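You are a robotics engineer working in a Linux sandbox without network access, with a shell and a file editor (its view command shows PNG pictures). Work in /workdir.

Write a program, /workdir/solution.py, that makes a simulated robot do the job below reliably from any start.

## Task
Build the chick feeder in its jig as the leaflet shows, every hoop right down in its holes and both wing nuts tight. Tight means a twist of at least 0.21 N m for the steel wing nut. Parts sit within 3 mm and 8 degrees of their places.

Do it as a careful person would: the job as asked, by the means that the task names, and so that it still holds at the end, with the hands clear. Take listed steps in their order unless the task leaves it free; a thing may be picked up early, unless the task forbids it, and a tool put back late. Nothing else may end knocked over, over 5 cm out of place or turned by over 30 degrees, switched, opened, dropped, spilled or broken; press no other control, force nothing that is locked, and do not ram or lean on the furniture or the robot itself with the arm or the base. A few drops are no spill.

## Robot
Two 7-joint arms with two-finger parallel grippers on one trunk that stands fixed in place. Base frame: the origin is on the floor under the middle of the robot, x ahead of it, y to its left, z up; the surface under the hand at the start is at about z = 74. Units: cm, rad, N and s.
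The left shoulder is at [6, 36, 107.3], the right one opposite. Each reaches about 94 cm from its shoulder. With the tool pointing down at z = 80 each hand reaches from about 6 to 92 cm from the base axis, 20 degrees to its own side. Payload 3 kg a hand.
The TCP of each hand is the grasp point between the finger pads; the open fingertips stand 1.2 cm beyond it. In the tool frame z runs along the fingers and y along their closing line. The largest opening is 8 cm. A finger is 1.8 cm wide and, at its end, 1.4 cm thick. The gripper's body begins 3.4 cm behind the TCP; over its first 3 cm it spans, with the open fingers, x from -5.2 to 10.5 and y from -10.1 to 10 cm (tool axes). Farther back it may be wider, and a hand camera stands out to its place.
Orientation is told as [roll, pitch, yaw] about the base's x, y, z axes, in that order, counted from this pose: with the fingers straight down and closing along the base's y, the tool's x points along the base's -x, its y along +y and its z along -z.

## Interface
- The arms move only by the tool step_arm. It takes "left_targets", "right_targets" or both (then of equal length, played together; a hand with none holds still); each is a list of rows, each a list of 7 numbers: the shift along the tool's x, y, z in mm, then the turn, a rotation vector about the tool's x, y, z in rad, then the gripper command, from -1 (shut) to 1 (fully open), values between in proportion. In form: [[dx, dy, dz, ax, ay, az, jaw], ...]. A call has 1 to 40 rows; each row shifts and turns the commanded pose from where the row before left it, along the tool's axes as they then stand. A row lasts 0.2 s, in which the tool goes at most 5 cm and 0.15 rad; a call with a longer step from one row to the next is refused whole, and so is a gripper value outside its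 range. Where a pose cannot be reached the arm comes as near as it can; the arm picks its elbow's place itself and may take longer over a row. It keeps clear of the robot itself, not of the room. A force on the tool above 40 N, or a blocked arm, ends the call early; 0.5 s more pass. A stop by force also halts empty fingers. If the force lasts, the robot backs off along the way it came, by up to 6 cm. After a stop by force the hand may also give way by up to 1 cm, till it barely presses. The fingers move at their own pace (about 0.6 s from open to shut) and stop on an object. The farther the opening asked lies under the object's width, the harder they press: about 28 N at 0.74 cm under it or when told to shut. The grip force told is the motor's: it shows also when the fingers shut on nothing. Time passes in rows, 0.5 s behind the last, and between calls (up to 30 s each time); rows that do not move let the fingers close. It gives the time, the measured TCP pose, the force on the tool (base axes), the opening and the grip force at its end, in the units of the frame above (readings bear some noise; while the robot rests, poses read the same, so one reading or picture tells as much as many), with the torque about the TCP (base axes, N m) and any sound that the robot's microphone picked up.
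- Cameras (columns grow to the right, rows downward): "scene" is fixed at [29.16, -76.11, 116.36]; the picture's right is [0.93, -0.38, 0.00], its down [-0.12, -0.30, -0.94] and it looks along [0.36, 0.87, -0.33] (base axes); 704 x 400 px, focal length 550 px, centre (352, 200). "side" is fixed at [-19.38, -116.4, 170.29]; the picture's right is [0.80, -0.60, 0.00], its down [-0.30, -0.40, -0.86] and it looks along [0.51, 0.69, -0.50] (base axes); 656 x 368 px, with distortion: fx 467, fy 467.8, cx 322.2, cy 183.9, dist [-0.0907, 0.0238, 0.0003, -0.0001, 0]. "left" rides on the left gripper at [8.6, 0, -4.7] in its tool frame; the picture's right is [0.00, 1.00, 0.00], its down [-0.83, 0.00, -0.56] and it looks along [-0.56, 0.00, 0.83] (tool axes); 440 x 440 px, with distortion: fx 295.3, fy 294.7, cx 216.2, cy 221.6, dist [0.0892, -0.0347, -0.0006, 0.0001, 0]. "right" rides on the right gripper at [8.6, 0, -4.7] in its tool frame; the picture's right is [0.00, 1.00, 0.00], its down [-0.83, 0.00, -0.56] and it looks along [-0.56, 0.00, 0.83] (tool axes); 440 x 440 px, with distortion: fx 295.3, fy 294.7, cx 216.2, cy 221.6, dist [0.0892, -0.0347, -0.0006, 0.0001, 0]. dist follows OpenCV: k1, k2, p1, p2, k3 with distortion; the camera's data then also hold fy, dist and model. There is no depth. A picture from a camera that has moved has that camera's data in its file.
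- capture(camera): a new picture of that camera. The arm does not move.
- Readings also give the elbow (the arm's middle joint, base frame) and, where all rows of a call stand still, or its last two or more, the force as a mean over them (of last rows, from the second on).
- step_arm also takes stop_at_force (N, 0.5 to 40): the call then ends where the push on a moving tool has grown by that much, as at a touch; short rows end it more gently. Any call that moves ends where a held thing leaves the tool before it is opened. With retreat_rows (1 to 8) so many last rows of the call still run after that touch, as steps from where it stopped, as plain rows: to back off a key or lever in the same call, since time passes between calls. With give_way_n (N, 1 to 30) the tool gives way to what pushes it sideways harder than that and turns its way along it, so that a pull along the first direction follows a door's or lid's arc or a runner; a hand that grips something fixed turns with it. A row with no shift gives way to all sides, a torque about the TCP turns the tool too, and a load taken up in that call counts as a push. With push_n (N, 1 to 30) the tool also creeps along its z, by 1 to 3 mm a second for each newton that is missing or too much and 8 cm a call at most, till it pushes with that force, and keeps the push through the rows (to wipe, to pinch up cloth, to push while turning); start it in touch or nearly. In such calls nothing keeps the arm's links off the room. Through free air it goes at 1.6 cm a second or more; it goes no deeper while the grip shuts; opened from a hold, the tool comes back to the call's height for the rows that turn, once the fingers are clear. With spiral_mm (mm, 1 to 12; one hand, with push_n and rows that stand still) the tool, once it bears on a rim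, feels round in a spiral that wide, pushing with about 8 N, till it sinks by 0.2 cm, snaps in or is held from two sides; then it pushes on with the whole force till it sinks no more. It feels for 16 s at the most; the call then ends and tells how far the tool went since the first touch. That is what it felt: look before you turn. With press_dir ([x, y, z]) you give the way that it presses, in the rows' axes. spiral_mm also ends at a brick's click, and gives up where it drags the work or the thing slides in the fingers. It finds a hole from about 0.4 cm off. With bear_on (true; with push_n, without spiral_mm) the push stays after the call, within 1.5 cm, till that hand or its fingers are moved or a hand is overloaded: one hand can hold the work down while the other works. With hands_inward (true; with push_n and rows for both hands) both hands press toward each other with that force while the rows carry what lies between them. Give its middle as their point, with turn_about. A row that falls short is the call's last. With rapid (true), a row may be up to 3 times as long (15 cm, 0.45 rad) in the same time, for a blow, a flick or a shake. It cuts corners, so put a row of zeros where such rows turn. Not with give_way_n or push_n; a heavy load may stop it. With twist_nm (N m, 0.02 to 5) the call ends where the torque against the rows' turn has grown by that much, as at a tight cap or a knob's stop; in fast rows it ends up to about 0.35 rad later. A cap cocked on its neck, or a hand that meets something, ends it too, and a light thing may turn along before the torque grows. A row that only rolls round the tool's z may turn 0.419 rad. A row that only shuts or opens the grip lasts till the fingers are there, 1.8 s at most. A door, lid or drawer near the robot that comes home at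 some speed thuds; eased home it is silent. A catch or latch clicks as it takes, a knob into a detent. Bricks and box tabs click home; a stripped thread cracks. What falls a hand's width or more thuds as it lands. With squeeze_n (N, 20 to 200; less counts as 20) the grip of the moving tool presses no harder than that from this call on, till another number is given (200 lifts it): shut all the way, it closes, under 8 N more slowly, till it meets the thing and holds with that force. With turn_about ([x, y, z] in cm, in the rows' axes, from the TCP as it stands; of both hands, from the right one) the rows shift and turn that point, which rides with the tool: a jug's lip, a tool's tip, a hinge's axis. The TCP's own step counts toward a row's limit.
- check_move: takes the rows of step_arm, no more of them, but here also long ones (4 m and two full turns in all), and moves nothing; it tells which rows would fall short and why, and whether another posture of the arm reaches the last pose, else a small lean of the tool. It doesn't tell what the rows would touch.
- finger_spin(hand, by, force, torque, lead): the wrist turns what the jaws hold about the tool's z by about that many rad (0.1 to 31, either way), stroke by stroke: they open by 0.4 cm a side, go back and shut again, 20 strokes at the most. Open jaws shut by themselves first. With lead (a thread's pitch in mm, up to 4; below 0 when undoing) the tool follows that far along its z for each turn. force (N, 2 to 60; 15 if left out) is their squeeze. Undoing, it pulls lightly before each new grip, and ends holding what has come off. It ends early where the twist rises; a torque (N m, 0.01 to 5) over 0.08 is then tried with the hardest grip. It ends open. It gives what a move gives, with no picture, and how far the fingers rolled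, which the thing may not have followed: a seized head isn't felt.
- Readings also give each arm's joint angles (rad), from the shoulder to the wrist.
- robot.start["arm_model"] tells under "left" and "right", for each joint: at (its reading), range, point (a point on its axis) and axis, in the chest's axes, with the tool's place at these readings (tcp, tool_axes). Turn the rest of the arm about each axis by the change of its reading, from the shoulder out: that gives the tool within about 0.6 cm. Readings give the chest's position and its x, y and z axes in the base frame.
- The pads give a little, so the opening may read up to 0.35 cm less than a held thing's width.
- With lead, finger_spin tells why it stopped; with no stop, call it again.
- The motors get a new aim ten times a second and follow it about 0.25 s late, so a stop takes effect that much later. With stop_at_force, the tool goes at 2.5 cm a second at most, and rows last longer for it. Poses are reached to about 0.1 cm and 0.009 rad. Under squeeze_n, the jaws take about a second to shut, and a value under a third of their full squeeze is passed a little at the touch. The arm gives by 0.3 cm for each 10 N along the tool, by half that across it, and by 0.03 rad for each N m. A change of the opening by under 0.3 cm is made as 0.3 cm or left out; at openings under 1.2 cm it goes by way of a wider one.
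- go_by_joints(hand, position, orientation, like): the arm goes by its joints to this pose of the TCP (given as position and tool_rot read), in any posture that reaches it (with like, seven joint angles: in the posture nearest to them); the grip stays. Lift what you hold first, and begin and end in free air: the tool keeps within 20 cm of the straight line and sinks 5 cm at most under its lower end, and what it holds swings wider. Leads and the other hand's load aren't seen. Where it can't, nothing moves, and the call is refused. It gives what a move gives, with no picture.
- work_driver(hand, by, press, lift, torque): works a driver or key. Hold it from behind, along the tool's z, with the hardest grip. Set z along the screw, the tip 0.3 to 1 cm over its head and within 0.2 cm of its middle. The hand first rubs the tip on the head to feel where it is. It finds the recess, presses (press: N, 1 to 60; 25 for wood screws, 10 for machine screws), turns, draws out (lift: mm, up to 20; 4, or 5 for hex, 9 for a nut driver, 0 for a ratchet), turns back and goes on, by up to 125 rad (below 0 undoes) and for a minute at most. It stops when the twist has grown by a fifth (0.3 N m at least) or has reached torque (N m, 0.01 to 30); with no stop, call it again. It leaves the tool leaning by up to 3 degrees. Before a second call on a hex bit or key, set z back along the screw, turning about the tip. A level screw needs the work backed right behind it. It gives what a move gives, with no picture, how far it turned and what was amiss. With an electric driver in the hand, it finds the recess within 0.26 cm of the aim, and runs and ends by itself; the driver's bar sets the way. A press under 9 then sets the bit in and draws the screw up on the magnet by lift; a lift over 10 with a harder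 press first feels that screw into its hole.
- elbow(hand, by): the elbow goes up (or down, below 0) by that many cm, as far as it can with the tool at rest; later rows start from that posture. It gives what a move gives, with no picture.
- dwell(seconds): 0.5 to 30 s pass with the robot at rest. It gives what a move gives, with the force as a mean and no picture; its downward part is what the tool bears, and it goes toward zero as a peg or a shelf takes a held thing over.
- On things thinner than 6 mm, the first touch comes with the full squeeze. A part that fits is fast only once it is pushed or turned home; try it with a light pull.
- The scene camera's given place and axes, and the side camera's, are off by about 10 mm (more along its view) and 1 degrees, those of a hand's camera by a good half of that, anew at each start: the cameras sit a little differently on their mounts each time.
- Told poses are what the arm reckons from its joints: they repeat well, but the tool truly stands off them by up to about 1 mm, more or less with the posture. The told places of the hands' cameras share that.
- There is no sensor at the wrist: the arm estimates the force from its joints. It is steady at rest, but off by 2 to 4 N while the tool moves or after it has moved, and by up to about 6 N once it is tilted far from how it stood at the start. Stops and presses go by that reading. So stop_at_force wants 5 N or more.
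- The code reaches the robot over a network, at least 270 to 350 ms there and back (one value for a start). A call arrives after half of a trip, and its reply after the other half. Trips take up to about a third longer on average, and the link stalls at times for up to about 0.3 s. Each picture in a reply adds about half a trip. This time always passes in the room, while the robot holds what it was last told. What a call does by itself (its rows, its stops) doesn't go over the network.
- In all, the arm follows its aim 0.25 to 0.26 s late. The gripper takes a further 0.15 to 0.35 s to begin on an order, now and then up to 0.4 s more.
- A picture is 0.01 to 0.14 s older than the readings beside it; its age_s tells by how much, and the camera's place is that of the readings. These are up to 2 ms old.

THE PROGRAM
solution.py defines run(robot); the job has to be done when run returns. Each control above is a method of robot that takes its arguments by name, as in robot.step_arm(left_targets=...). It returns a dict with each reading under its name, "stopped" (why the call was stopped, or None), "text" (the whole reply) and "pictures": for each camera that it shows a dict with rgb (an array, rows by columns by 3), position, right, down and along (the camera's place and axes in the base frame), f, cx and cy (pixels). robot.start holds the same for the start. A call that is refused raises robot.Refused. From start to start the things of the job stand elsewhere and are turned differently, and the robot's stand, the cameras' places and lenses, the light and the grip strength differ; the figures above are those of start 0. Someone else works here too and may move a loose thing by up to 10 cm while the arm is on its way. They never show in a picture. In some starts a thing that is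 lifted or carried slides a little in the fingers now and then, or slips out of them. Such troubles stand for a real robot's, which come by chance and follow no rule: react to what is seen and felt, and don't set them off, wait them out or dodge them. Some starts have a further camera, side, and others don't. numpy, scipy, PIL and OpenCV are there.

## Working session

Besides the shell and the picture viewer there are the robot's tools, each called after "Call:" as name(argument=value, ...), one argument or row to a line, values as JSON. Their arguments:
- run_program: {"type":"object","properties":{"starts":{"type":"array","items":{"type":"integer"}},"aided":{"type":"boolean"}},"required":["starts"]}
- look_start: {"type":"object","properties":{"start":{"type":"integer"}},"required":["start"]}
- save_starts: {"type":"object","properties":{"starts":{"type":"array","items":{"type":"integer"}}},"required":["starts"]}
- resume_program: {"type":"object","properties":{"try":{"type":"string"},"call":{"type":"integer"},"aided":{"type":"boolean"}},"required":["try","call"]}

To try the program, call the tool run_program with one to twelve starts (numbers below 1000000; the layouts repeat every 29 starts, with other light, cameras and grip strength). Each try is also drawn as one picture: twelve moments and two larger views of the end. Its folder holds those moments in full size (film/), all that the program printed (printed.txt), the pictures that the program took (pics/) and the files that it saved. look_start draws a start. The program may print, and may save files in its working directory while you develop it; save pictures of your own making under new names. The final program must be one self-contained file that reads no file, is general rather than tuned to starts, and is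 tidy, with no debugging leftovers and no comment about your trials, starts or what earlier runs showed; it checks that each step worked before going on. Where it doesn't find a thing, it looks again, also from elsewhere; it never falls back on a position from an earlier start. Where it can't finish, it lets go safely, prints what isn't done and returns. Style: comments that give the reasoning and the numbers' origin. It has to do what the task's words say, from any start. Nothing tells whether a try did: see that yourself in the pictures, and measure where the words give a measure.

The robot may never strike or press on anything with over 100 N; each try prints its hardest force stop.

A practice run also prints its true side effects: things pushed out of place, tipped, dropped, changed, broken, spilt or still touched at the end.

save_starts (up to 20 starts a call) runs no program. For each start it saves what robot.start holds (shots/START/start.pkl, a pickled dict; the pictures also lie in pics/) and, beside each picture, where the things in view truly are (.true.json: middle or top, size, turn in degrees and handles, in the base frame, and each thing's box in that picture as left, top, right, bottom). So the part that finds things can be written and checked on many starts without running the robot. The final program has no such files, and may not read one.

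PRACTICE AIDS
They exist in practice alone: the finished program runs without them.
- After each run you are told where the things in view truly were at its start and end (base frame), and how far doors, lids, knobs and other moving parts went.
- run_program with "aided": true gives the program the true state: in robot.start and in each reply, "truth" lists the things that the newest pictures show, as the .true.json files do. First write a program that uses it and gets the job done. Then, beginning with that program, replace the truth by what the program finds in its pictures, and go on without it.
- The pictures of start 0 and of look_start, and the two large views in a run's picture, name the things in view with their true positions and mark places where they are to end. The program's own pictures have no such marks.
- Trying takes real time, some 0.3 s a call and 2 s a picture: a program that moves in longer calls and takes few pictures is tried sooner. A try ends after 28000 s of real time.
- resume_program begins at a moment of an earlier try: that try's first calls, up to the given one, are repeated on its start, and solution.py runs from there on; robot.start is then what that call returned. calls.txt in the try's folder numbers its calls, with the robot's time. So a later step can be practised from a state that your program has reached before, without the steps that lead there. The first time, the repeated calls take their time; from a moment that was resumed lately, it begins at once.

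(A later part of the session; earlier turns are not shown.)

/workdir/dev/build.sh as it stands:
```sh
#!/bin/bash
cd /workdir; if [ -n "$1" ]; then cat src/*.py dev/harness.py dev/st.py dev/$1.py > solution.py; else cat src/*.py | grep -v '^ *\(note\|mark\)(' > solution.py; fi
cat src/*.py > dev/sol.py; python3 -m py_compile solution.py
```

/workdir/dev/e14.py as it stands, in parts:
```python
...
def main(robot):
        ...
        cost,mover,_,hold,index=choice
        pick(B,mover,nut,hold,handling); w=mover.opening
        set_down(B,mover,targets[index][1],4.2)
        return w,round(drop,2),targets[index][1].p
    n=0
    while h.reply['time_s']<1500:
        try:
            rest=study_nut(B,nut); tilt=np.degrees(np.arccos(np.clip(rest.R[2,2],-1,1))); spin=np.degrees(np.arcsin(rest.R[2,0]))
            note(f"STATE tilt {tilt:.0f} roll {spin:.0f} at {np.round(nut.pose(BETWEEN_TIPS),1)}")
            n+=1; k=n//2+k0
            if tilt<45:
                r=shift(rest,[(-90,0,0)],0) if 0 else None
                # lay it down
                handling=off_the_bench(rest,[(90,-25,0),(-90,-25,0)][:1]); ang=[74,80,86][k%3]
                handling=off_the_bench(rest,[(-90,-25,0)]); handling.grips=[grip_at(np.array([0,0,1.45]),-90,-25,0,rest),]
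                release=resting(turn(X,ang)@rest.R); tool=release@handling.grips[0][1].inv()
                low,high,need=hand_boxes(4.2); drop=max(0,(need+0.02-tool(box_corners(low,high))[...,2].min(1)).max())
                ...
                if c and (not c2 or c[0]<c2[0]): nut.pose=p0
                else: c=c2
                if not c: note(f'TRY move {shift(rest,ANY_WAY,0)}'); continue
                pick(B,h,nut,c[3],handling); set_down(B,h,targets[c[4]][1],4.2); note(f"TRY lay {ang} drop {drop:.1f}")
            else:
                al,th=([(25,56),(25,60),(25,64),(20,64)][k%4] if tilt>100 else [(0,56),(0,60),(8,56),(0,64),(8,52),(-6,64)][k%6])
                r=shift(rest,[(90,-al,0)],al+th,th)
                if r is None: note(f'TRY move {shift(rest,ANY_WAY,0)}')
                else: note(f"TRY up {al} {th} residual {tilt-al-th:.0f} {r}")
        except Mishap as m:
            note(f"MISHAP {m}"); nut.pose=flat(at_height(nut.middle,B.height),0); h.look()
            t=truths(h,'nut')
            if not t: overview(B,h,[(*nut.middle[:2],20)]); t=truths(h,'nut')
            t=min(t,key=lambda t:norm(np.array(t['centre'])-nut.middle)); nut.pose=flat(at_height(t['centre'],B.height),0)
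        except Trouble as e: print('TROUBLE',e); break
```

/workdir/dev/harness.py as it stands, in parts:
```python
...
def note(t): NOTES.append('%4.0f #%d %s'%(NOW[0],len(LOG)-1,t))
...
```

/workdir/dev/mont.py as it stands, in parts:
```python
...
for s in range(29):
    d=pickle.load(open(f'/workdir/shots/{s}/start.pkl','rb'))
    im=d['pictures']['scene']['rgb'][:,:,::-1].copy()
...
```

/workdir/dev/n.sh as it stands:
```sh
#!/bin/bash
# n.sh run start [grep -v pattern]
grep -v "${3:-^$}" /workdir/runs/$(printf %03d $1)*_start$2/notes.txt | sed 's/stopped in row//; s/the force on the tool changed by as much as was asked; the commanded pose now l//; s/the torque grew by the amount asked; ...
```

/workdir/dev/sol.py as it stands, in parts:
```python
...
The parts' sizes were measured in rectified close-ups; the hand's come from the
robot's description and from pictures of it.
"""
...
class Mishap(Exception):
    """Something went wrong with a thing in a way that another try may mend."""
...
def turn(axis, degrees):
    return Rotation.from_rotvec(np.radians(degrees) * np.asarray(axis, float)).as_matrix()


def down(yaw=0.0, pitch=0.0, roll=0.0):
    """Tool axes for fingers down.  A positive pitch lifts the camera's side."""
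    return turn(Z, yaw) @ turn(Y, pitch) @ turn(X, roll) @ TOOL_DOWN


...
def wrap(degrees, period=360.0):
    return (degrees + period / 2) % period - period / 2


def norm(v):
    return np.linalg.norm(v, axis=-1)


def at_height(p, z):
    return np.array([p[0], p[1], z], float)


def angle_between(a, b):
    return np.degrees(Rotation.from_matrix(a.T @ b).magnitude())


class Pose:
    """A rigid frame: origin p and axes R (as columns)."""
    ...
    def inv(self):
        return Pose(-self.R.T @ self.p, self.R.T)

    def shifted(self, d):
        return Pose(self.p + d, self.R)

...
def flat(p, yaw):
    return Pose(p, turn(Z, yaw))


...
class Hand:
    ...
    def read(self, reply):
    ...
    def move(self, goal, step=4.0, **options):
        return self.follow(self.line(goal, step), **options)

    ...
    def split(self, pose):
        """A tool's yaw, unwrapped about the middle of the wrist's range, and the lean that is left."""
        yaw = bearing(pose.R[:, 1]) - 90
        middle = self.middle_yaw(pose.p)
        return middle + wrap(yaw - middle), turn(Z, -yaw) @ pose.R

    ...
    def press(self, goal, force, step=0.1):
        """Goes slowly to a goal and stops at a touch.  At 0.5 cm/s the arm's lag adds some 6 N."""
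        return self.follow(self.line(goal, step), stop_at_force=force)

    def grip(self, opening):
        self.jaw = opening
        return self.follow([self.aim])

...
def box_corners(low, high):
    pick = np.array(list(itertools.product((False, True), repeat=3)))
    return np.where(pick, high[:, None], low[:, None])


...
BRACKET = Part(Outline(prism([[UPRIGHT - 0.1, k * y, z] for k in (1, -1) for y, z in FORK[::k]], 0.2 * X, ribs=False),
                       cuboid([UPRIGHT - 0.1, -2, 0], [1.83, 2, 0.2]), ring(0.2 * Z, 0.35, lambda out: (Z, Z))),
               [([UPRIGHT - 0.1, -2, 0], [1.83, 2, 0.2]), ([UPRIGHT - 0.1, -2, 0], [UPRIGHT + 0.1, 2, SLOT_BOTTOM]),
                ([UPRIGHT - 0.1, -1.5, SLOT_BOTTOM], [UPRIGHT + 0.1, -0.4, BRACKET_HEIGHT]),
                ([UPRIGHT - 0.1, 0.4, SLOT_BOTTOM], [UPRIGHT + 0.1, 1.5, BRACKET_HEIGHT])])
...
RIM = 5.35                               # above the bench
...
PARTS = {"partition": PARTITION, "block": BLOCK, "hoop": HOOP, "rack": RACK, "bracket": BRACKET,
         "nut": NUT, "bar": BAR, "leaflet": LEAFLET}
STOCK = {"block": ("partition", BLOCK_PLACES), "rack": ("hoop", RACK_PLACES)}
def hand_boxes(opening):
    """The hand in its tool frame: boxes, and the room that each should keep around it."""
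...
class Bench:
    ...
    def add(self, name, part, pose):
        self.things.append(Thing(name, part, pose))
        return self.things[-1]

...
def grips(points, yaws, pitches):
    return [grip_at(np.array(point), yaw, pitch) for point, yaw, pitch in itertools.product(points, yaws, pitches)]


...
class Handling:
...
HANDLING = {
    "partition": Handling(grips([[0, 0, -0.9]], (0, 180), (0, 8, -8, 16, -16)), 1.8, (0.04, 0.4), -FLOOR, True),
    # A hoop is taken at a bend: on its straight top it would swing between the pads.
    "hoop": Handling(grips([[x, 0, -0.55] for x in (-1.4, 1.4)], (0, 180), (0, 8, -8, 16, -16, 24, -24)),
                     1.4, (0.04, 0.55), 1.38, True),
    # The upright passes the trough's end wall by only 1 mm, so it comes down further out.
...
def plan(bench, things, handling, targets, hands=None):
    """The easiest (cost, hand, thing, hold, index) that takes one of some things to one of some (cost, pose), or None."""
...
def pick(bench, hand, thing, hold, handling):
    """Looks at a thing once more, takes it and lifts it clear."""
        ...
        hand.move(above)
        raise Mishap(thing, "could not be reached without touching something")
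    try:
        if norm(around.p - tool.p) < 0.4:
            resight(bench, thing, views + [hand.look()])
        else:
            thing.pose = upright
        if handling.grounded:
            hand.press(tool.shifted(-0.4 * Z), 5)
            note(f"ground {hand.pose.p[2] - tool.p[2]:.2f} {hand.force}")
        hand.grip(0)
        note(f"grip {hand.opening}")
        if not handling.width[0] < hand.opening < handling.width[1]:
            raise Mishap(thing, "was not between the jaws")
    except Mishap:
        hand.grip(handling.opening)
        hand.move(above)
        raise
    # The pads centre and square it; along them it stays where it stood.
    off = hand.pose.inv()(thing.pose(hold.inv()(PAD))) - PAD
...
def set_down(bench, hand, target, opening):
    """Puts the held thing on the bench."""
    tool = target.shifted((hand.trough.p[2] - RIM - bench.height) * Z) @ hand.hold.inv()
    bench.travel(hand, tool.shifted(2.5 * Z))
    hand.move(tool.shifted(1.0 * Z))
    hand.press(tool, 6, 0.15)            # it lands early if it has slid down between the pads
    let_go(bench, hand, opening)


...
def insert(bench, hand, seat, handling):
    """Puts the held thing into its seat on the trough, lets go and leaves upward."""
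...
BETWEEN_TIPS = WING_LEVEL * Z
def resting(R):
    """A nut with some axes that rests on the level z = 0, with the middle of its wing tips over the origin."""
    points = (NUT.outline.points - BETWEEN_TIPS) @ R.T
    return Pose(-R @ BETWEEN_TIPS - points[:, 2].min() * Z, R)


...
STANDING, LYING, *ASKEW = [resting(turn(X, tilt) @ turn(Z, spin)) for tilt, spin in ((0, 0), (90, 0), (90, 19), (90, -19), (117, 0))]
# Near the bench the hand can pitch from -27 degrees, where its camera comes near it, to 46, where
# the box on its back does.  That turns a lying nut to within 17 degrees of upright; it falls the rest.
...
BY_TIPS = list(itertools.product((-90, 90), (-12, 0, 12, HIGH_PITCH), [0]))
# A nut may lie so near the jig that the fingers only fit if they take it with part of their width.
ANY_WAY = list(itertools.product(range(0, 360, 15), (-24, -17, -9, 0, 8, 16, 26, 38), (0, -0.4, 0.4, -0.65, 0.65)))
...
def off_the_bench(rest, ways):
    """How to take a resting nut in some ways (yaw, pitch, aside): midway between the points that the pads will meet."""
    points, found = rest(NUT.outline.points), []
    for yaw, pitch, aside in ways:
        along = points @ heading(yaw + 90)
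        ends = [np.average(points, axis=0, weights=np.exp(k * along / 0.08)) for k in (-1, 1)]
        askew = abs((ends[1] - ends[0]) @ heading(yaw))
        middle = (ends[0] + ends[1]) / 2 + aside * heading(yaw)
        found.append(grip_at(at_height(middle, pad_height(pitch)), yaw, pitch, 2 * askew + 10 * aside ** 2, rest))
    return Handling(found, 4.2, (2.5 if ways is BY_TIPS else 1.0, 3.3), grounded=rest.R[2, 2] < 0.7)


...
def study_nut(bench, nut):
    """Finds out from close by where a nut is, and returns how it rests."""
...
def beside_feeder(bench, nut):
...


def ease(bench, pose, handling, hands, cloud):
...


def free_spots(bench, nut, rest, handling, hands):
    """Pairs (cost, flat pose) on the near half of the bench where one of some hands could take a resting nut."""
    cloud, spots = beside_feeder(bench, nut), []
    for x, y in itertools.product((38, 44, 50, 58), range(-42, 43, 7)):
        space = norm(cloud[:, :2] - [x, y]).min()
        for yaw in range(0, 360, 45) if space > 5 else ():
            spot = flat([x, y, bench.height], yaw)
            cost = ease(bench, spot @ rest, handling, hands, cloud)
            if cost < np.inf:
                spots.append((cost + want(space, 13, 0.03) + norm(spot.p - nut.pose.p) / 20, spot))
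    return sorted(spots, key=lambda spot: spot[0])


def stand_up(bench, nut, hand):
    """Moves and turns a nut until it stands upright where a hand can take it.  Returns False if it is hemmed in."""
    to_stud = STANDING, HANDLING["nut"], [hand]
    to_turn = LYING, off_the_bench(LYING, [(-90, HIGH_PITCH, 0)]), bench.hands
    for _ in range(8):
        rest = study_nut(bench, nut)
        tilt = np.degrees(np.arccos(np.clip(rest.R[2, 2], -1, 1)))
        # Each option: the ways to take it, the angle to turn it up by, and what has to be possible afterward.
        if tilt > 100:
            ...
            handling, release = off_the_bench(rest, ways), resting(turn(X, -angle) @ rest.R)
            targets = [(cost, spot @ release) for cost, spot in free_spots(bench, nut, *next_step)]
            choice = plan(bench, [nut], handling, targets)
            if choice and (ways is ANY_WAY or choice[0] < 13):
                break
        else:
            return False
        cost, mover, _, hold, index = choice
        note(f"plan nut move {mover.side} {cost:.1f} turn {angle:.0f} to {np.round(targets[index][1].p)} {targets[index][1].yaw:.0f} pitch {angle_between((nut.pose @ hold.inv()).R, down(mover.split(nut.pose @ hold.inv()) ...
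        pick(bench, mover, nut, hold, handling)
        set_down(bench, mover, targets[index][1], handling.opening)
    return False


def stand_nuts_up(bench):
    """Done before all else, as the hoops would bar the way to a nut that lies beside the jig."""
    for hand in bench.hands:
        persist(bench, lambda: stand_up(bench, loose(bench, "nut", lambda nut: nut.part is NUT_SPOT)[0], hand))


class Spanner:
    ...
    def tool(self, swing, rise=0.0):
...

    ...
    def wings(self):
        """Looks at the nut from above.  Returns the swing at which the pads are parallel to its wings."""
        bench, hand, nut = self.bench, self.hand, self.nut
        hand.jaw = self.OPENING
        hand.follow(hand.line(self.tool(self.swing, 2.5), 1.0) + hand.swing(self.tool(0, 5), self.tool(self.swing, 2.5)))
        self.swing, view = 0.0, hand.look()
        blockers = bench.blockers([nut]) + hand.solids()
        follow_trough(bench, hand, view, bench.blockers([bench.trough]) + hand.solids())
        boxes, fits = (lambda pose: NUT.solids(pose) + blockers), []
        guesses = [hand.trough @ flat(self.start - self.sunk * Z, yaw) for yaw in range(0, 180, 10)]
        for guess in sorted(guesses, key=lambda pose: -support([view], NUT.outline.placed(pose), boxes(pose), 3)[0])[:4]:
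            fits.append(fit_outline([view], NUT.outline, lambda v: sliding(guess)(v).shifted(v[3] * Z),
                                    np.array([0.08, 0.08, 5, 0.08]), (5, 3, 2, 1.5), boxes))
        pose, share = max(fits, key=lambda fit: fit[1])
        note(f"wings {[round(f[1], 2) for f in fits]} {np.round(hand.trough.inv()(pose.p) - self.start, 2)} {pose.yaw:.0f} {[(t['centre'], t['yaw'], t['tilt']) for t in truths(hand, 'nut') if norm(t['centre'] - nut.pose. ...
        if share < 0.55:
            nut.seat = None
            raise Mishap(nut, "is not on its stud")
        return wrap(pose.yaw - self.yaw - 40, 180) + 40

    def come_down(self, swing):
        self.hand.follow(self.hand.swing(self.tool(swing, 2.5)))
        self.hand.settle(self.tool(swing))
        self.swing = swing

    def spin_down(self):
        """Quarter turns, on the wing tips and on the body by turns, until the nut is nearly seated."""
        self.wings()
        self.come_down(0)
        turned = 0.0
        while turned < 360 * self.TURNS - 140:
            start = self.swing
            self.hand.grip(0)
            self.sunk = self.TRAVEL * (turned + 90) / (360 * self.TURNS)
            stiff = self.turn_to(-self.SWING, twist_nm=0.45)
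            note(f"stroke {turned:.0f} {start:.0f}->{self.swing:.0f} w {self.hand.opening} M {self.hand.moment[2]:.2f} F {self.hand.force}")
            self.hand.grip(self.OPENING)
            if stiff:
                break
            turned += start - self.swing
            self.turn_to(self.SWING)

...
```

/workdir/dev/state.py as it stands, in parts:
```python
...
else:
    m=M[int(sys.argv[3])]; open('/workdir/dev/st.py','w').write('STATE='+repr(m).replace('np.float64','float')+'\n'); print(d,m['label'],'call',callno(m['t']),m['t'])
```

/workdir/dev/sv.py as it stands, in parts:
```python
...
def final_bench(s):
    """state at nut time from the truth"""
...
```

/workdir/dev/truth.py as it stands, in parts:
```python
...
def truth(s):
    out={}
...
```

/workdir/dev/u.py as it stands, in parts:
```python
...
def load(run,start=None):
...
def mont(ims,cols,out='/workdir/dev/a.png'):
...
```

Call:
run_program(
  starts=[3,11,14,20],
  aided=true,
)

```text
start 3: the program ran to its end; ended at 1530 s after 850 calls; force stops 0; side effects: none; picture: runs/023_start3/film.png
truly, at the start (base frame, cm): trough partition middle [64.1, 24.0, 77.2], turned -113.0 degrees; trough partition middle [62.5, 20.3, 77.2], turned -113.0 degrees; wire hoop middle [80.1, 24.4, 77.5], turned -100.0 degrees; wire hoop middle [79.5, 21.1, 77.5], turned -100.0 degrees; wire hoop middle [79.0, 18.0, 77.5], turned -100.0 degrees; wire hoop middle [78.4, 14.8, 77.5], turned -100.0 degrees; wire hoop middle [77.8, 11.7, 77.5], turned -100.0 degrees; wire hoop middle [77.3, 8.6, 77.5], turned -100.0 degrees; wire hoop middle [76.7, 5.4, 77.5], turned -100.0 degrees; wire hoop middle [76.1, 2.3, 77.5], turned -100.0 degrees; fork bracket middle [74.8, -9.2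, 80.2], turned -75.0 degrees; fork bracket middle [46.8, -8.6, 80.2], turned -168.0 degrees; red spinner bar middle [64.8, -33.0, 74.8], turned -4.0 degrees; steel wing nut middle [71.9, -19.2, 74.7], turned 57.0 degrees; steel wing nut middle [81.8, -26.7, 74.7], turned -88.0 degrees; feeder trough middle [64.0, -7.0, 77.3], turned -90.0 degrees
truly, at the end (base frame, cm): trough partition middle [64.1, 24.0, 77.2], turned -113.0 degrees; trough partition middle [62.5, 20.3, 77.2], turned -113.0 degrees; wire hoop middle [80.1, 24.4, 77.5], turned -100.0 degrees; wire hoop middle [79.5, 21.1, 77.5], turned -100.0 degrees; wire hoop middle [79.0, 18.0, 77.5], turned -100.0 degrees; wire hoop middle [78.4, 14.8, 77.5], turned -100.0 degrees; wire hoop middle [77.8, 11.7, 77.5], turned -100.0 degrees; wire hoop middle [77.3, 8.6, 77.5], turned -100.0 degrees; wire hoop middle [76.7, 5.4, 77.5], turned -100.0 degrees; wire hoop middle [76.1, 2.3, 77.5], turned -100.0 degrees; fork bracket middle [74.8, -9.2, 80.2], turned -75.0 degrees; fork bracket middle [46.8, -8.6, 80.2], turned -168.0 degrees; red spinner bar middle [64.8, -33.0, 74.8], turned -4.0 degrees; steel wing nut middle [71.9, -19.2, 74.7], turned 57.0 degrees; steel wing nut middle [48.0, -22.0, 75.0], turned -89.0 degrees; feeder trough middle [64.0, -7.0, 77.3], turned -90.0 degrees

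start 11: the program ran to its end; ended at 1517 s after 859 calls; force stops 1, the hardest at 40 N; side effects: none; picture: runs/023_start11/film.png
truly, at the start (base frame, cm): trough partition middle [54.2, 24.6, 77.2], turned -93.0 degrees; trough partition middle [53.9, 20.6, 77.2], turned -93.0 degrees; wire hoop middle [72.7, 15.3, 77.5], turned -83.0 degrees; wire hoop middle [73.1, 12.1, 77.5], turned -83.0 degrees; wire hoop middle [73.5, 8.9, 77.5], turned -83.0 degrees; wire hoop middle [73.9, 5.7, 77.5], turned -83.0 degrees; wire hoop middle [74.2, 2.5, 77.5], turned -83.0 degrees; wire hoop middle [74.6, -0.5, 77.5], turned -83.0 degrees; wire hoop middle [75.0, -3.8, 77.5], turned -83.0 degrees; wire hoop middle [75.4, -6.9, 77.5], turned -83.0 degrees; fork bracket middle [63.2, -38.9, 80.2], turned -80.0 degrees; fork bracket middle [51.4, -45.1, 80.2], turned -151.0 degrees; red spinner bar middle [79.4, -30.7, 74.8], turned -85.0 degrees; steel wing nut middle [72.1, -14.5, 74.7], turned 77.0 degrees; steel wing nut middle [71.0, -36.5, 74.7], turned 93.0 degrees; partition block middle [54.0, 22.6, 75.0], turned -93.0 degrees
truly, at the end (base frame, cm): trough partition middle [54.2, 24.6, 77.2], turned -93.0 degrees; trough partition middle [53.9, 20.6, 77.2], turned -93.0 degrees; wire hoop middle [72.7, 15.3, 77.5], turned -83.0 degrees; wire hoop middle [73.1, 12.1, 77.5], turned -83.0 degrees; wire hoop middle [73.5, 8.9, 77.5], turned -83.0 degrees; wire hoop middle [73.9, 5.7, 77.5], turned -83.0 degrees; wire hoop middle [74.2, 2.5, 77.5], turned -83.0 degrees; wire hoop middle [74.6, -0.5, 77.5], turned -83.0 degrees; wire hoop middle [75.0, -3.8, 77.5], turned -83.0 degrees; wire hoop middle [75.4, -6.9, 77.5],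 turned -83.0 degrees; fork bracket middle [63.2, -38.9, 80.2], turned -80.0 degrees; fork bracket middle [51.4, -45.1, 80.2], turned -151.0 degrees; red spinner bar middle [79.4, -30.7, 74.8], turned -85.0 degrees; steel wing nut middle [72.1, -14.5, 74.7], turned 77.0 degrees; steel wing nut middle [44.0, -12.0, 75.0], turned 90.0 degrees; feeder trough middle [59.0, -12.0, 77.3], turned -90.0 degrees

start 14: the program ran to its end; ended at 1544 s after 687 calls; force stops 0; side effects: none; picture: runs/023_start14/film.png
truly, at the start (base frame, cm): trough partition middle [69.4, 38.9, 77.2], turned -118.0 degrees; trough partition middle [67.6, 35.3, 77.2], turned -118.0 degrees; wire hoop middle [80.2, 29.6, 77.5], turned -88.0 degrees; wire hoop middle [80.3, 26.3, 77.5], turned -88.0 degrees; wire hoop middle [80.4, 23.1, 77.5], turned -88.0 degrees; wire hoop middle [80.5, 19.9, 77.5], turned -88.0 degrees; wire hoop middle [80.7, 16.7, 77.5], turned -88.0 degrees; wire hoop middle [80.8, 13.6, 77.5], turned -88.0 degrees; wire hoop middle [80.9, 10.3, 77.5], turned -88.0 degrees; wire hoop middle [81.0, 7.2, 77.5], turned -88.0 degrees; fork bracket middle [40.9, -8.0, 80.2], turned 174.0 degrees; fork bracket middle [70.3, -28.9, 80.2], turned -71.0 degrees; red spinner bar middle [76.8, -20.4, 74.8], turned 94.0 degrees; steel wing nut middle [83.1, -1.2, 74.7], turned 174.0 degrees; steel wing nut middle [71.7, -13.9, 74.7], turned 97.0 degrees; partition block middle [68.5, 37.1, 75.0], turned -118.0 degrees
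truly, at the end (base frame, cm): trough partition middle [69.4, 38.9, 77.2], turned -118.0 degrees; trough partition middle [67.6, 35.3, 77.2], turned -118.0 degrees; wire hoop middle [80.2, 29.6, 77.5], turned -88.0 degrees; wire hoop middle [80.3, 26.3, 77.5], turned -88.0 degrees; wire hoop middle [80.4, 23.1, 77.5], turned -88.0 degrees; wire hoop middle [80.5, 19.9, 77.5], turned -88.0 degrees; wire hoop middle [80.7, 16.7, 77.5], turned -88.0 degrees; wire hoop middle [80.8, 13.6, 77.5], turned -88.0 degrees; wire hoop middle [80.9, 10.3, 77.5], turned -88.0 degrees; wire hoop middle [81.0, 7.2, 77.5], turned -88.0 degrees; fork bracket middle [40.9, -8.0, 80.2], turned 174.0 degrees; fork bracket middle [70.4, -28.9, 80.2], turned -72.0 degrees; red spinner bar middle [76.8, -20.4, 74.8], turned 94.0 degrees; steel wing nut middle [83.1, -1.2, 74.7], turned 174.0 degrees; steel wing nut middle [51.9, -37.6, 74.7], turned -91.0 degrees; rusty burner middle [66.5, -55.0, 75.9], turned -90.0 degrees

start 20: the program ran to its end; ended at 1506 s after 881 calls; force stops 1, the hardest at 40 N; side effects: none; picture: runs/023_start20/film.png
truly, at the start (base frame, cm): trough partition middle [53.7, 36.7, 77.2], turned -107.0 degrees; trough partition middle [52.5, 32.9, 77.2], turned -107.0 degrees; wire hoop middle [81.8, 28.6, 77.5], turned -98.0 degrees; wire hoop middle [81.4, 25.4, 77.5], turned -98.0 degrees; wire hoop middle [81.0, 22.2, 77.5], turned -98.0 degrees; wire hoop middle [80.5, 19.0, 77.5], turned -98.0 degrees; wire hoop middle [80.1, 15.8, 77.5], turned -98.0 degrees; wire hoop middle [79.7, 12.8, 77.5], turned -98.0 degrees; wire hoop middle [79.2, 9.5, 77.5], turned -98.0 degrees; wire hoop middle [78.8, 6.4, 77.5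], turned -98.0 degrees; fork bracket middle [53.3, -9.6, 80.2], turned -146.0 degrees; fork bracket middle [50.7, -29.9, 80.2], turned 138.0 degrees; red spinner bar middle [82.6, -13.8, 74.8], turned -90.0 degrees; steel wing nut middle [73.4, -16.7, 74.7], turned -76.0 degrees; steel wing nut middle [72.0, -5.3, 74.7], turned -100.0 degrees; feeder trough middle [64.0, 3.0, 77.3], turned -90.0 degrees
truly, at the end (base frame, cm): trough partition middle [53.7, 36.7, 77.2], turned -107.0 degrees; trough partition middle [52.5, 32.9, 77.2], turned -107.0 degrees; wire hoop middle [81.8, 28.6, 77.5], turned -98.0 degrees; wire hoop middle [81.4, 25.4, 77.5], turned -98.0 degrees; wire hoop middle [81.0, 22.2, 77.5], turned -98.0 degrees; wire hoop middle [80.5, 19.0, 77.5], turned -98.0 degrees; wire hoop middle [80.1, 15.8, 77.5], turned -98.0 degrees; wire hoop middle [79.7, 12.8, 77.5], turned -98.0 degrees; wire hoop middle [79.2, 9.5, 77.5], turned -98.0 degrees; wire hoop middle [78.8, 6.4, 77.5], turned -98.0 degrees; fork bracket middle [53.3, -9.6, 80.2], turned -146.0 degrees; fork bracket middle [50.7, -29.9, 80.2], turned 138.0 degrees; red spinner bar middle [82.6, -13.8, 74.8], turned -90.0 degrees; steel wing nut middle [44.4, -11.9, 74.7], turned -88.0 degrees; steel wing nut middle [72.0, -5.3, 74.7], turned -100.0 degrees; feeder trough middle [64.0, 3.0, 77.3], turned -90.0 degrees
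```

```bash
cd /workdir; for s in 3 11 14 20; do echo "== $s"; grep -h "STATE\|TRY\|MISHAP\|STUCK\|40 N\|left the" runs/023_start$s/notes.txt | sed 's/^ *[0-9]* #[0-9]* //; s/STATE tilt /→/; s/ roll /\//; s/ at .*//; s/, array.*//; s/np.float64//g; s/residual/r/; s/stopped in row//' | cut -c1-110 | tr '\n' ' ' | sed 's/TRY/\n/g' | sort | uniq -c | cut -c1-200; done
```

```text
== 3
      1  move (1.25, 0 →0/0 
      1  move (1.32, 0 →0/0 
      5  move (2.84, 0 →90/-19 
      2  move (2.87, 0 →90/-19 
      1  move (2.97, 0 
      5  move (2.97, 0 →0/0 
      1  move (2.97, 0 →90/-18 
     23  move (3.0, 0 →0/0 
      1 →90/3 
== 11
      1  move (2.83, 0 →90/-18 
      1  move (2.83, 0 →90/-19 STOP  3 (right hand): the held thing left the tool; the commanded pose is now the measured one [ 43.92 -11.95  MISHAP the nut slipped out of the jaws →0/0 
      1  move (2.83, 0 →90/-19 STOP  5 (right hand): the held thing left the tool; the commanded pose is now the measured one [ 43.84 -11.89  MISHAP the nut slipped out of the jaws →90/-18 
     13  move (2.97, 0 →0/0 
      1  move (2.97, 0 →90/-18 
      1  move (2.99, 0 
     19  move (2.99, 0 →0/0 
      1  move (3.06, 0 →0/0 
      1 →90/-1 STOP  7 (right hand): the force on the tool passed its limit 
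== 14
      2  lay 74 drop 0.4 →90/-19 
      2  lay 74 drop 0.4 →90/-20 
      2  lay 80 drop 1.1 →117/-0 
      1  lay 80 drop 1.1 →117/0 
      1  lay 80 drop 1.1 →90/-19 
      1  lay 80 drop 1.1 →90/-20 
      1  lay 86 drop 1.9 
      1  lay 86 drop 1.9 →117/0 
      1  lay 86 drop 1.9 →90/-19 
      2  lay 86 drop 1.9 →90/21 
      1  move (2.95, 0 →90/21 
      1  up -6 64 r 32 (2.81, (1.22) →0/0 
      2  up 0 56 r 34 (2.81, (0.34) →0/0 
      3  up 0 60 r 30 (2.81, (0.82) →0/0 
      1  up 0 64 r 26 (2.88, (1.29) →0/0 
      1  up 20 64 r 33 (2.95, (1.37) →0/0 
      1  up 25 56 r 36 (2.95, (0.4) →0/0 
      1  up 25 60 r 32 (2.95, (0.92) →0/0 
      1  up 25 64 r 28 (2.95, (1.44) →0/0 
      1  up 8 52 r 30 (2.81, 0 →0/0 
      1  up 8 52 r 30 (2.88, 0 →0/0 
      1  up 8 56 r 26 (2.81, (0.31) →0/0 
      1 →90/-2 
== 20
      1  move (2.84, 0 
      1  move (2.84, 0 →117/0 
      7  move (2.84, 0 →90/-18 
      2  move (2.84, 0 →90/-19 
      2  move (2.84, 0 →90/-20 
      3  move (2.84, 0 →90/19 
      8  move (2.87, 0 →90/-18 
      7  move (2.87, 0 →90/-19 
      1  move (2.87, 0 →90/-19 STOP  4 (right hand): the force on the tool passed its limit 
      1  move (2.87, 0 →90/-20 
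      1  move (2.87, 0 →90/-21 
      1  move (2.87, 0 →90/18 
      2  move (2.87, 0 →90/19 
      1  move (2.96, 0 →90/19 
      1  move (2.99, 0 →90/-18 
      1 →90/1 
```

```bash
cd /workdir && grep -B4 -A4 "passed its limit" runs/023_start{11,20}/notes.txt | cut -d- -f2- | cut -c1-260; grep -B3 -A1 "left the tool" runs/023_start11/notes.txt | cut -c1-200;  grep -h "TRY up" -A3 runs/023_start14/notes.txt | grep "TRY\|STATE" | cut -c1-120 | head -12
```

```text
 126 #29 refit nut 0.92 94 moved [-0.01 -0.02 -0.01] 0.5
 128 #29 STOP stopped in row 5 (right hand): the force on the tool changed by as much as was asked; the commanded pose now l [ 71.45 -36.55  75.21] F[ 0.1 -1.7 -0.7]
 128 #29 ground -0.08 [ 0.1 -1.7 -0.7]
 130 #29 grip 2.97
12.07  75.23] F[-2.   0.5  0.3]
 148 #29 TRY move (2.97, 0, array([ 45.3  , -12.   ,  74.632]))
 153 #31 study [0.49, 0.49, 1.05, 1.02, 0.74, 0.7, 1.06, 1.04, 0.82, 0.84]
 153 #31   right [ 44.2 -12.2  74.6] [-0.31  0.95  0.  ]
 153 #31 STATE tilt 90 roll -18 at [ 43.9 -12.2  74.6]
-
1261 #186   right [ 44.4 -12.1  74.6] [-0.33  0.95  0.  ]
1261 #186 STATE tilt 90 roll -19 at [ 44.1 -12.1  74.6]
1270 #188 refit nut 0.88 120 moved [-0.04  0.01 -0.  ] 1.6
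1276 #189 refit nut 0.87 91 moved [ 0.01 -0.01 -0.  ] 0.9
12.06  75.22] F[ 0.4 -0.5  1.3]
1278 #189 ground -0.04 [ 0.4 -0.5  1.3]
1280 #189 grip 2.84
1291 #189 TRY move (2.84, 0, array([ 45.3 , -12.  ,  74.58]))
1296 #191 study [0.46, 0.41, 0.98, 0.97, 0.66, 0.64, 1.0, 0.97, 0.86, 0.85]
 245 #44 STOP stopped in row 2 (right hand): the force on the tool changed by as much as was asked; the commanded pose now l [ 43.88 -11.87  75.24] F[ 0.4  0.3 -1.7]
 245 #44 ground -0.04 [ 0.4  0.3 -1.7]
 247 #44 grip 2.83
 249 #44 STOP stopped in row 5 (right hand): the held thing left the tool; the commanded pose is now the measured one [ 43.84 -11.89  77.2 ] F[ 0.5  0.1 -1.2]
 249 #44 MISHAP the nut slipped out of the jaws
--
 308 #55 STOP stopped in row 2 (right hand): the force on the tool changed by as much as was asked; the commanded pose now l [ 43.91 -11.89  75.22] F[ 0.  -1.2 -1.5]
 308 #55 ground -0.04 [ 0.  -1.2 -1.5]
 310 #55 grip 2.81
 312 #55 STOP stopped in row 3 (right hand): the held thing left the tool; the commanded pose is now the measured one [ 43.92 -11.95  76.27] F[ 0.7 -1.1 -0.9]
 312 #55 MISHAP the nut slipped out of the jaws
 189 #34 TRY up 0 60 residual 30 (2.81, np.float64(0.82), array([ 52.65 , -38.   ,  75.183]))
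 195 #36 STATE tilt 0 roll 0 at [ 52.9 -38.1  75.3]
 293 #44 TRY up 8 56 residual 26 (2.81, np.float64(0.31), array([ 52.57 , -38.   ,  74.636]))
 299 #46 STATE tilt 0 roll 0 at [ 52.7 -37.9  75.3]
 384 #54 TRY up 0 64 residual 26 (2.88, np.float64(1.29), array([ 52.57 , -38.   ,  75.617]))
 391 #56 STATE tilt 0 roll 0 at [ 52.6 -37.9  75.3]
 475 #64 TRY up 8 52 residual 30 (2.81, 0, array([ 52.65 , -38.   ,  74.365]))
 481 #66 STATE tilt 0 roll 0 at [ 52.8 -38.   75.3]
 590 #74 TRY up -6 64 residual 32 (2.81, np.float64(1.22), array([ 52.689, -38.   ,  75.609]))
 596 #76 STATE tilt 0 roll 0 at [ 52.9 -38.   75.3]
 698 #84 TRY up 0 56 residual 34 (2.81, np.float64(0.34), array([ 52.727, -38.   ,  74.743]))
 705 #86 STATE tilt 0 roll 0 at [ 52.9 -37.9  75.3]
```

```bash
cd /workdir && grep -A1 "passed its limit" runs/023_start{11,20}/notes.txt | cut -c1-420; python3 - <<'E'
import sys; sys.path.insert(0,'/workdir/dev')
from u import *
L=load(23,11)
print(L[29]['p'],L[29]['R'],L[29]['q'])
L=load(23,20)
print(L[189]['p'],L[189]['R'],L[189]['q'])
E
```

```text
runs/023_start11/notes.txt: 143 #29 STOP stopped in row 7 (right hand): the force on the tool passed its limit at 40 N (the readings are from after the [ 43.78 -12.07  75.23] F[-2.   0.5  0.3]
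runs/023_start11/notes.txt- 148 #29 TRY move (2.97, 0, array([ 45.3  , -12.   ,  74.632]))
--
runs/023_start20/notes.txt:1278 #189 STOP stopped in row 4 (right hand): the force on the tool passed its limit at 40 N (the readings are from after the [ 43.84 -12.06  75.22] F[ 0.4 -0.5  1.3]
runs/023_start20/notes.txt-1278 #189 ground -0.04 [ 0.4 -0.5  1.3]
[ 71.41 -36.52  75.36] [[ 0.998  0.06   0.002]
 [ 0.06  -0.998  0.   ]
 [ 0.002  0.    -1.   ]] [-0.527  0.923  0.564  1.712 -0.703  0.717 -2.794]
[ 43.85 -12.07  75.27] [[-1.    -0.005  0.   ]
 [-0.005  1.     0.   ]
 [ 0.     0.    -1.   ]] [ 0.56   0.445  0.002  2.519 -0.003  0.18   0.562]
```

```bash
cd /workdir && cat > dev/tl.py <<'E'
"""tl.py run start name: the truth of some things whenever it changes"""
from u import *
run,s,name=int(sys.argv[1]),int(sys.argv[2]),sys.argv[3]
seen=[]
for i,l in enumerate(load(run,s)):
    new=[]
    for t in l['truth'] or []:
        if name in t['name']:
            k=(np.array(t['centre']),t['yaw'],t['tilt'])
            if not any(norm(k[0]-o[0])<.15 and abs(wrap(k[1]-o[1]))<1.5 and abs(k[2]-o[2])<1.5 for o in seen): new.append(k)
    seen+=new
    if new: print(i,int(l['t']),l['tag'],l['side'][0],' '.join(f"{k[0]}y{k[1]:.0f}t{k[2]}" for k in new))
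E
for s in 0 20 5; do python3 dev/tl.py 22 $s bracket; done; W=150 dev/n.sh 22 5 | awk '$1>=345 && $1<=392'
```

```text
0 5 find_trough r [ 48.6 -26.8  80.2]y18t0 [ 61.9 -33.5  80.2]y-109t0
49 272 measure_hold r [63.9 14.  87. ]y90t0
50 274 measure_hold r [63.9 14.1 84.5]y91t1
51 294 pick r [64.1 13.4 81.7]y91t0
54 308 measure_hold r [ 64.  -17.8  86.8]y-90t0
55 310 measure_hold r [ 64.1 -17.8  84.5]y-90t1
56 327 close_looks r [ 64.  -17.3  81.7]y-90t0
64 608 wings l [64.2 13.4 81.7]y94t0 [ 64.  -17.5  81.7]y-90t0
80 983 wings r [ 63.7 -17.4  81.7]y-83t0
81 995 wings r [ 63.9 -17.4  81.7]y-82t0
0 5 find_trough r [53.3 -9.6 80.2]y-146t0 [ 50.7 -29.9  80.2]y138t0
52 339 measure_hold r [64.  18.8 87. ]y90t0
53 341 measure_hold r [64.  18.9 84.6]y90t1
54 358 pick r [64.  18.3 81.7]y90t0
57 373 measure_hold r [ 64.1 -12.9  86.9]y-90t1
58 375 measure_hold r [ 63.9 -12.9  84.4]y-90t0
59 390 close_looks r [ 63.9 -12.3  81.7]y-90t0
67 665 wings l [64.1 18.3 81.7]y93t0
72 730 wings l [ 63.8 -12.5  81.7]y-90t0
84 1053 wings r [ 63.9 -12.5  81.7]y-85t0
94 1182 wings r [ 63.9 -12.3  81.7]y-86t0
0 6 find_trough r [ 45.  -21.7  80.2]y-158t0 [ 52.6 -46.6  80.2]y-77t0
56 353 measure_hold r [56.4  9.  85.5]y90t26
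57 354 measure_hold r [56.4  9.  83.9]y90t26
58 358 measure_hold r [57.8  8.5 82.3]y90t14
59 361 measure_hold r [57.5  8.5 82.7]y90t16
60 369 measure_hold r [57.4  8.5 83.3]y90t16
61 373 measure_hold r [57.3  8.4 83.4]y90t18
62 382 measure_hold r [57.2  8.5 83.8]y90t18
63 399 pick r [56.1  8.9 81.9]y86t7
66 414 measure_hold r [ 59.  -22.9  86.8]y-90t1
67 416 measure_hold r [ 59.  -22.9  84.5]y-90t1
68 433 close_looks l [ 59.  -22.3  81.7]y-90t0
119 916 wings l [56.9  8.6 81.7]y100t0
126 1005 wings l [56.7  8.6 81.7]y100t0 [ 58.8 -22.4  81.7]y-90t0
 345 #55 refit bracket 0.83 257 moved [-0.01  0.02 -0.02] 0.2
 347 #55 grip 0.16
 353 #56 trough right [0.08 0.03 0.01] -0.01
 353 #56 hold bracket 0.55 [-0.13 -0.15 -0.79] [-0.1  0.7 -0.3]
 355 #57 trough right [-0.01  0.01 -0.01] 0.04
 355 #57 hold bracket 0.53 [-0.09  2.29  0.92] [12.   0.3  0.6]
 359 #58 trough right [ 0.01  0.01 -0.  ] 0.02
 359 #58 hold bracket 0.66 [-0.01 -0.37 -0.43] [-1.6  0.1 -0.1]
 361 #59 trough right [-0.02 -0.   -0.01] -0.02
 361 #59 hold bracket 0.71 [ 0.   -0.13 -0.27] [-0.5  0.   0.2]
 366 #59 probe [0. 0. 0.] False 0.51 F [ 1.2 -0.2 -0.2]
 368 #59 STOP  5 (right hand):  [59.04  5.48 87.66] F[ 1.  -0.2 -0.1]
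 368 #59 home True 1.15 F [ 1.  -0.2 -0.1]
 370 #60 trough right [ 0.   -0.01  0.02] -0.06
 370 #60 hold bracket 0.71 [-0.02 -0.28 -0.42] [-1.3  0.2 -0. ]
 373 #61 trough right [-0.    0.03 -0.01] 0.04
 373 #61 hold bracket 0.72 [ 0.   -0.04 -0.09] [-0.2  0.   0.2]
 378 #61 probe [0. 0. 0.] False 0.45 F [ 0.5 -0.2 -0.2]
 381 #61 STOP  9 (right hand):  [59.02  5.5  87.66] F[ 0.1 -0.7  0.9]
 381 #61 home True 0.63 F [ 0.1 -0.7  0.9]
 383 #62 trough right [ 0.01  0.   -0.  ] -0.01
 383 #62 hold bracket 0.71 [-0.02 -0.2  -0.35] [-1.   0.1 -0. ]
 388 #62 probe [0.09 0.   0.  ] False 0.47 F [ 0.4 -0.5 -0.8]
 391 #62 STOP  11 (right hand): the force on the tool changed by as much as was asked; the commanded pose now  [59.    5.51 87.61] F[ 0.9 -0.6  0.5]
 391 #62 home True 0.23 F [ 0.9 -0.6  0.5]
```

```bash
cd /workdir && python3 - <<'E'
def sub(p,a,b):
    s=open(p).read(); assert a in s,(p,a); open(p,'w').write(s.replace(a,b,1))
p='src/70_nuts.py'
s=open(p).read()
a=s.index('# Near the bench the hand can pitch'); b=s.index('# A nut may lie so near')
s=s[:a]+'''# To stand it up, a hand takes it by its wing tips and pitches over by more than 55 degrees; from within
# 36 degrees of upright it falls onto its base.  Pairs of pitches for taking and for letting go:
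TURN_UP = {"lying": [(-8, 56), (0, 60), (6, 64)], "base up": [(-25, 60)]}
'''+s[b:]
s=s.replace('''    return Handling(found, 4.2, (2.5 if ways is BY_TIPS else 1.0, 3.3), grounded=rest.R[2, 2] < 0.7)''','''    return Handling(found, 4.2, (1.0 if ways is ANY_WAY else 2.5, 3.3), grounded=rest.R[2, 2] < 0.7)''')
a=s.index('def stand_up('); b=s.index('def stand_nuts_up')
s=s[:a]+'''def raised(release, handling):
    """A pose for letting go over the level z = 0, raised as far as the hand needs to clear that."""
    low, high, needed = hand_boxes(handling.opening)
    corners = (release @ handling.grips[0][1].inv())(box_corners(low, high))
    return release.shifted(max((needed - corners[..., 2].min(1)).max(), 0) * Z)


def stand_up(bench, nut, hand):
    """Moves and turns a nut until it stands upright where a hand can take it.  Returns False if it is hemmed in."""
    for _ in range(8):
        rest, options = study_nut(bench, nut), []
        upright = rest.R[2, 2] > 0.7
        if upright and ease(bench, nut.pose, HANDLING["nut"], [hand], beside_feeder(bench, nut)) < 2.5:
            return True
        spots = free_spots(bench, nut, STANDING, HANDLING["nut"], [hand])
        for take, leave in [] if upright else TURN_UP["lying" if rest.R[2, 2] > -0.2 else "base up"]:
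            handling = off_the_bench(rest, [(90, take, 0)])
            release = raised(resting(turn(X, take - leave) @ rest.R), handling)
            options.append((handling, [(cost + (leave - 56) / 3, spot @ release) for cost, spot in spots]))
        choices = [(plan(bench, [nut], *option), *option) for option in options]
        choices = [choice for choice in choices if choice[0] and choice[0][0] < 14]
        if not choices:
            # It is only moved for now, to where there is room for the next step.
            if not upright:
                spots = free_spots(bench, nut, LYING, off_the_bench(LYING, [(90, -25, 0)]), bench.hands)
            option = off_the_bench(rest, ANY_WAY), [(cost, spot @ rest) for cost, spot in spots]
            choices = [(plan(bench, [nut], *option), *option)]
            if choices[0][0] is None:
                return False
        (cost, mover, _, hold, index), handling, targets = min(choices, key=lambda choice: choice[0][0])
        note(f"plan nut move {mover.side} {cost:.1f} {len(handling.grips)} to {np.round(targets[index][1].p)} {targets[index][1].yaw:.0f} pitch {angle_between((nut.pose @ hold.inv()).R, down(mover.split(nut.pose @ hold.inv())[0])):.0f} yaw {mover.split(nut.pose @ hold.inv())[0]:.0f} -> {mover.split(targets[index][1] @ hold.inv())[0]:.0f}")
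        pick(bench, mover, nut, hold, handling)
        set_down(bench, mover, targets[index][1], handling.opening)
    return False


'''+s[b:]
s=s.replace("norm(spot.p - nut.pose.p) / 20, spot","norm(spot.p - nut.pose.p) / 12, spot")
s=s.replace('''        if share < 0.55:
            nut.seat = None
            raise Mishap(nut, "is not on its stud")
''','')
s=s.replace('''    def come_down(self, swing):''','''    def shut(self):
        self.hand.grip(0)
        if self.hand.opening < 1.0:      # the nut's body is 1.4 cm across, the stud 0.6
            self.hand.grip(self.OPENING)
            self.hand.move(self.tool(self.swing, 3), 1.0)
            self.nut.seat = None
            raise Mishap(self.nut, "is not on its stud")

    def come_down(self, swing):''')
s=s.replace('''            start = self.swing
            self.hand.grip(0)''','''            start = self.swing
            self.shut()''').replace('''            hand.grip(0)
            start, width''','''            self.shut()
            start, width''')
open(p,'w').write(s)
sub('src/60_handle.py','hand.press(tool.shifted(-0.4 * Z), 5)','hand.press(tool.shifted(-0.35 * Z), 5, 0.05)')
sub('src/60_handle.py','''    tool = target.shifted((hand.trough.p[2] - RIM - bench.height) * Z) @ hand.hold.inv()''','''    tool = target.shifted((hand.trough.p[2] - RIM - bench.height + 0.15) * Z) @ hand.hold.inv()''')
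sub('src/60_handle.py','hand.press(tool, 6, 0.15)            #','hand.press(tool, 6)                  #')
E
dev/build.sh e11; cat > dev/t.py <<'E'
from sv import *
import sol,time
class Stop(Exception): pass
def fake_study(B,nut):
    pose=nut.pose; rest=resting(turn(Z,-pose.yaw)@pose.R); nut.pose=flat(at_height(pose(BETWEEN_TIPS),74),pose.yaw)@rest; return rest
out=[]
def fake_pick(B,h,nut,hold,handling): NUTS[0]=nut; out.append(h.side[0]+('M' if len(handling.grips)>1 else 'U'))
def fake_set(B,h,target,o):
    n=NUTS[0]; tilt=np.degrees(np.arccos(target.R[2,2]))
    n.pose=flat(at_height(target(BETWEEN_TIPS),74),target.yaw)@(STANDING if tilt<45 else ASKEW[0])
NUTS=[None]
sol.study_nut=fake_study; sol.pick=fake_pick; sol.set_down=fake_set
def nt(t):
    if t.startswith('plan nut'): w=t.split(); out.append(w[4]+t[t.index('['):t.index(']')-5].replace(' ','')+'p'+t.split('pitch ')[1].replace(' yaw ','y').replace(' -> ','>'))
sol.note=nt
for s in map(int,sys.argv[1:]):
    B=final_bench(s); B.things=[t for t in B.things if t.seat is None]
    T=truth(s); g=lambda n:[t for t in T if t['name']==n]
    for k,(kind,pl) in STOCK.items():
        H=next(t for t in B.things if t.name==k)
        for p in pl: B.add(kind,PARTS[kind],H.pose@p)
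    for b in g('fork bracket'): B.add('bracket',BRACKET,flat(at_height(b['centre'],74),b['yaw'])@Pose(1.22*X))
    nuts=sorted([t for t in B.things if t.name=='nut'],key=lambda t:-t.pose.p[1]); t0=time.time()
    for h,n in zip(B.hands,nuts): out.append(str(stand_up(B,n,h))[0]+' |')
    print(s,' '.join(out),'%.0fs'%(time.time()-t0)); out.clear()
E
(python3 dev/t.py $(seq 0 14) > /tmp/a.txt 2>&1 &  python3 dev/t.py 15 16 17 18 19 20 21 22 27 28 > /tmp/b.txt 2>&1; wait); cat /tmp/a.txt /tmp/b.txt
```

```text
0 5.3[44.0p0y6>-0 rM T | F | 30s
1 10.3[38.-15.p0y-10>-0 rM 4.7[38.-0p8y-90>-135 lU T | 6.4[39.-22.p0y194>45 rM 3.4[38.-20.p8y-45>90 rU T | 33s
Traceback (most recent call last):
  File "/workdir/dev/t.py", line 17, in <module>
    B=final_bench(s); B.things=[t for t in B.things if t.seat is None]
  File "/workdir/dev/sv.py", line 26, in final_bench
    c=CENTRES[s]; TP=flat([c[0],c[1],79.35],90)
      ~~~~~~~^^^
KeyError: 2
15 F | 4.2[45.-6p0y11>-45 rM 3.7[38.-7p8y45>135 rU T | 31s
16 F | 6.8[44.-36.p8y191>-90 rU T | 17s
17 6.6[38.0p8y13>45 rU T | 5.7[44.-43.p8y42>90 rM 3.7[44.-43.p8y-90>-90 rU T | 8s
18 5.0[38.0p0y195>-0 rM T | 9.2[44.-36.p6y12>-90 rU T | 15s
19 6.9[39.1p16y16>-45 rM 3.0[38.7p8y45>45 lU T | 5.3[59.-36.p8y-1>-15 rM 2.6[58.-35.p8y-45>-45 rU T | 32s
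20 6.6[38.-6p0y-10>90 rU T | 6.2[58.-43.p0y14>-90 rU T | 3s
21 5.0[45.-7p0y0>-30 rM 2.7[45.-0p8y-0>-0 rU T | 6.1[59.-42.p8y188>-0 rU T | 14s
22 6.2[39.-7p8y-18>15 rM 3.3[38.-13.p8y-0>90 rU T | 6.9[38.-42.p8y70>-45 rU T | 13s
27 7.4[44.-13.p8y53>90 rU T | 6.0[38.-36.p8y-14>-0 rM 4.5[38.-36.p8y-90>-90 rU T | 12s
28 10.5[51.1p0y7>-45 rM 3.0[39.0p8y45>-0 rU T | 5.6[51.-1p0y-1>15 rM 3.6[50.0p8y-45>135 rU T | 18s
```

```bash
cd /workdir && cat > dev/t2.py <<'E'
from u import *
import collections,json
D=collections.defaultdict(set)
known=('trough partition','wire hoop','fork bracket','red spinner bar','steel wing nut')
for f in glob.glob('runs/*_start*/log.pkl'):
    if int(f[5:8]) not in (10,17,20,21,22,23): continue
    st=int(f.split('start')[1].split('/')[0])
    for l in pickle.load(open(f,'rb'))[:30]:
        for t in l.get('truth') or []:
            if t['name'] not in known: D[t['name']].add((st,*np.round(t['centre']).astype(int).tolist(),str(t.get('size'))))
for s in range(29):
    for t in truth(s):
        if t['name'] not in known: D[t['name']].add((s,*np.round(t['centre']).astype(int).tolist(),str(t.get('size'))))
for k,v in D.items():
    v=sorted(v); print(k,len(v),v[0][-1],[x[:3] for x in v][:14])
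E
python3 dev/t2.py
```

```text
feeder trough 23 [38.0, 10.0, 4.2] [(0, 64, -2), (1, 59, -12), (2, 59, -2), (3, 64, -7), (4, 59, 3), (5, 59, -7), (6, 59, -12), (7, 59, -7), (8, 64, -2), (9, 59, -7), (10, 59, 3), (11, 59, -12), (13, 59, -2), (14, 64, 3)]
partition block 22 [8.0, 7.0, 2.0] [(0, 53, 22), (1, 51, 14), (3, 63, 22), (4, 48, 33), (5, 56, 27), (6, 54, 22), (7, 53, 20), (8, 52, 14), (9, 57, 24), (10, 61, 37), (11, 54, 23), (12, 56, 24), (13, 48, 18), (14, 68, 37)]
rusty burner 3 [3.4, 3.4, 3.8] [(0, 66, -60), (8, 66, -60), (14, 66, -55)]
feeder leaflet 4 [42.0, 19.3, 26.5] [(3, 98, -6), (5, 94, -4), (6, 94, -15), (11, 93, -12)]
hoop block 9 [26.0, 9.5, 1.8] [(0, 82, 17), (1, 76, -4), (4, 72, 21), (6, 73, 8), (7, 72, 11), (11, 74, 4), (13, 77, 17), (15, 75, 22), (20, 80, 18)]
```

```bash
cd /workdir && python3 - <<'E'
import sys; sys.path.insert(0,'/workdir/dev')
from u import *
ims=[]
for s in (0,8,14,3,12,22):
    S=pickle.load(open(f'shots/{s}/start.pkl','rb')); P=S['pictures']
    k='side' if 'side' in P else 'scene'
    im=np.array(P[k]['rgb'])[:,:,::-1].copy(); cv2.putText(im,f'{s} {k}',(3,13),0,.45,(0,255,255),1); ims.append(cv2.resize(im,(600,340)))
mont(ims,2)
E
```

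```text
(no output)
```

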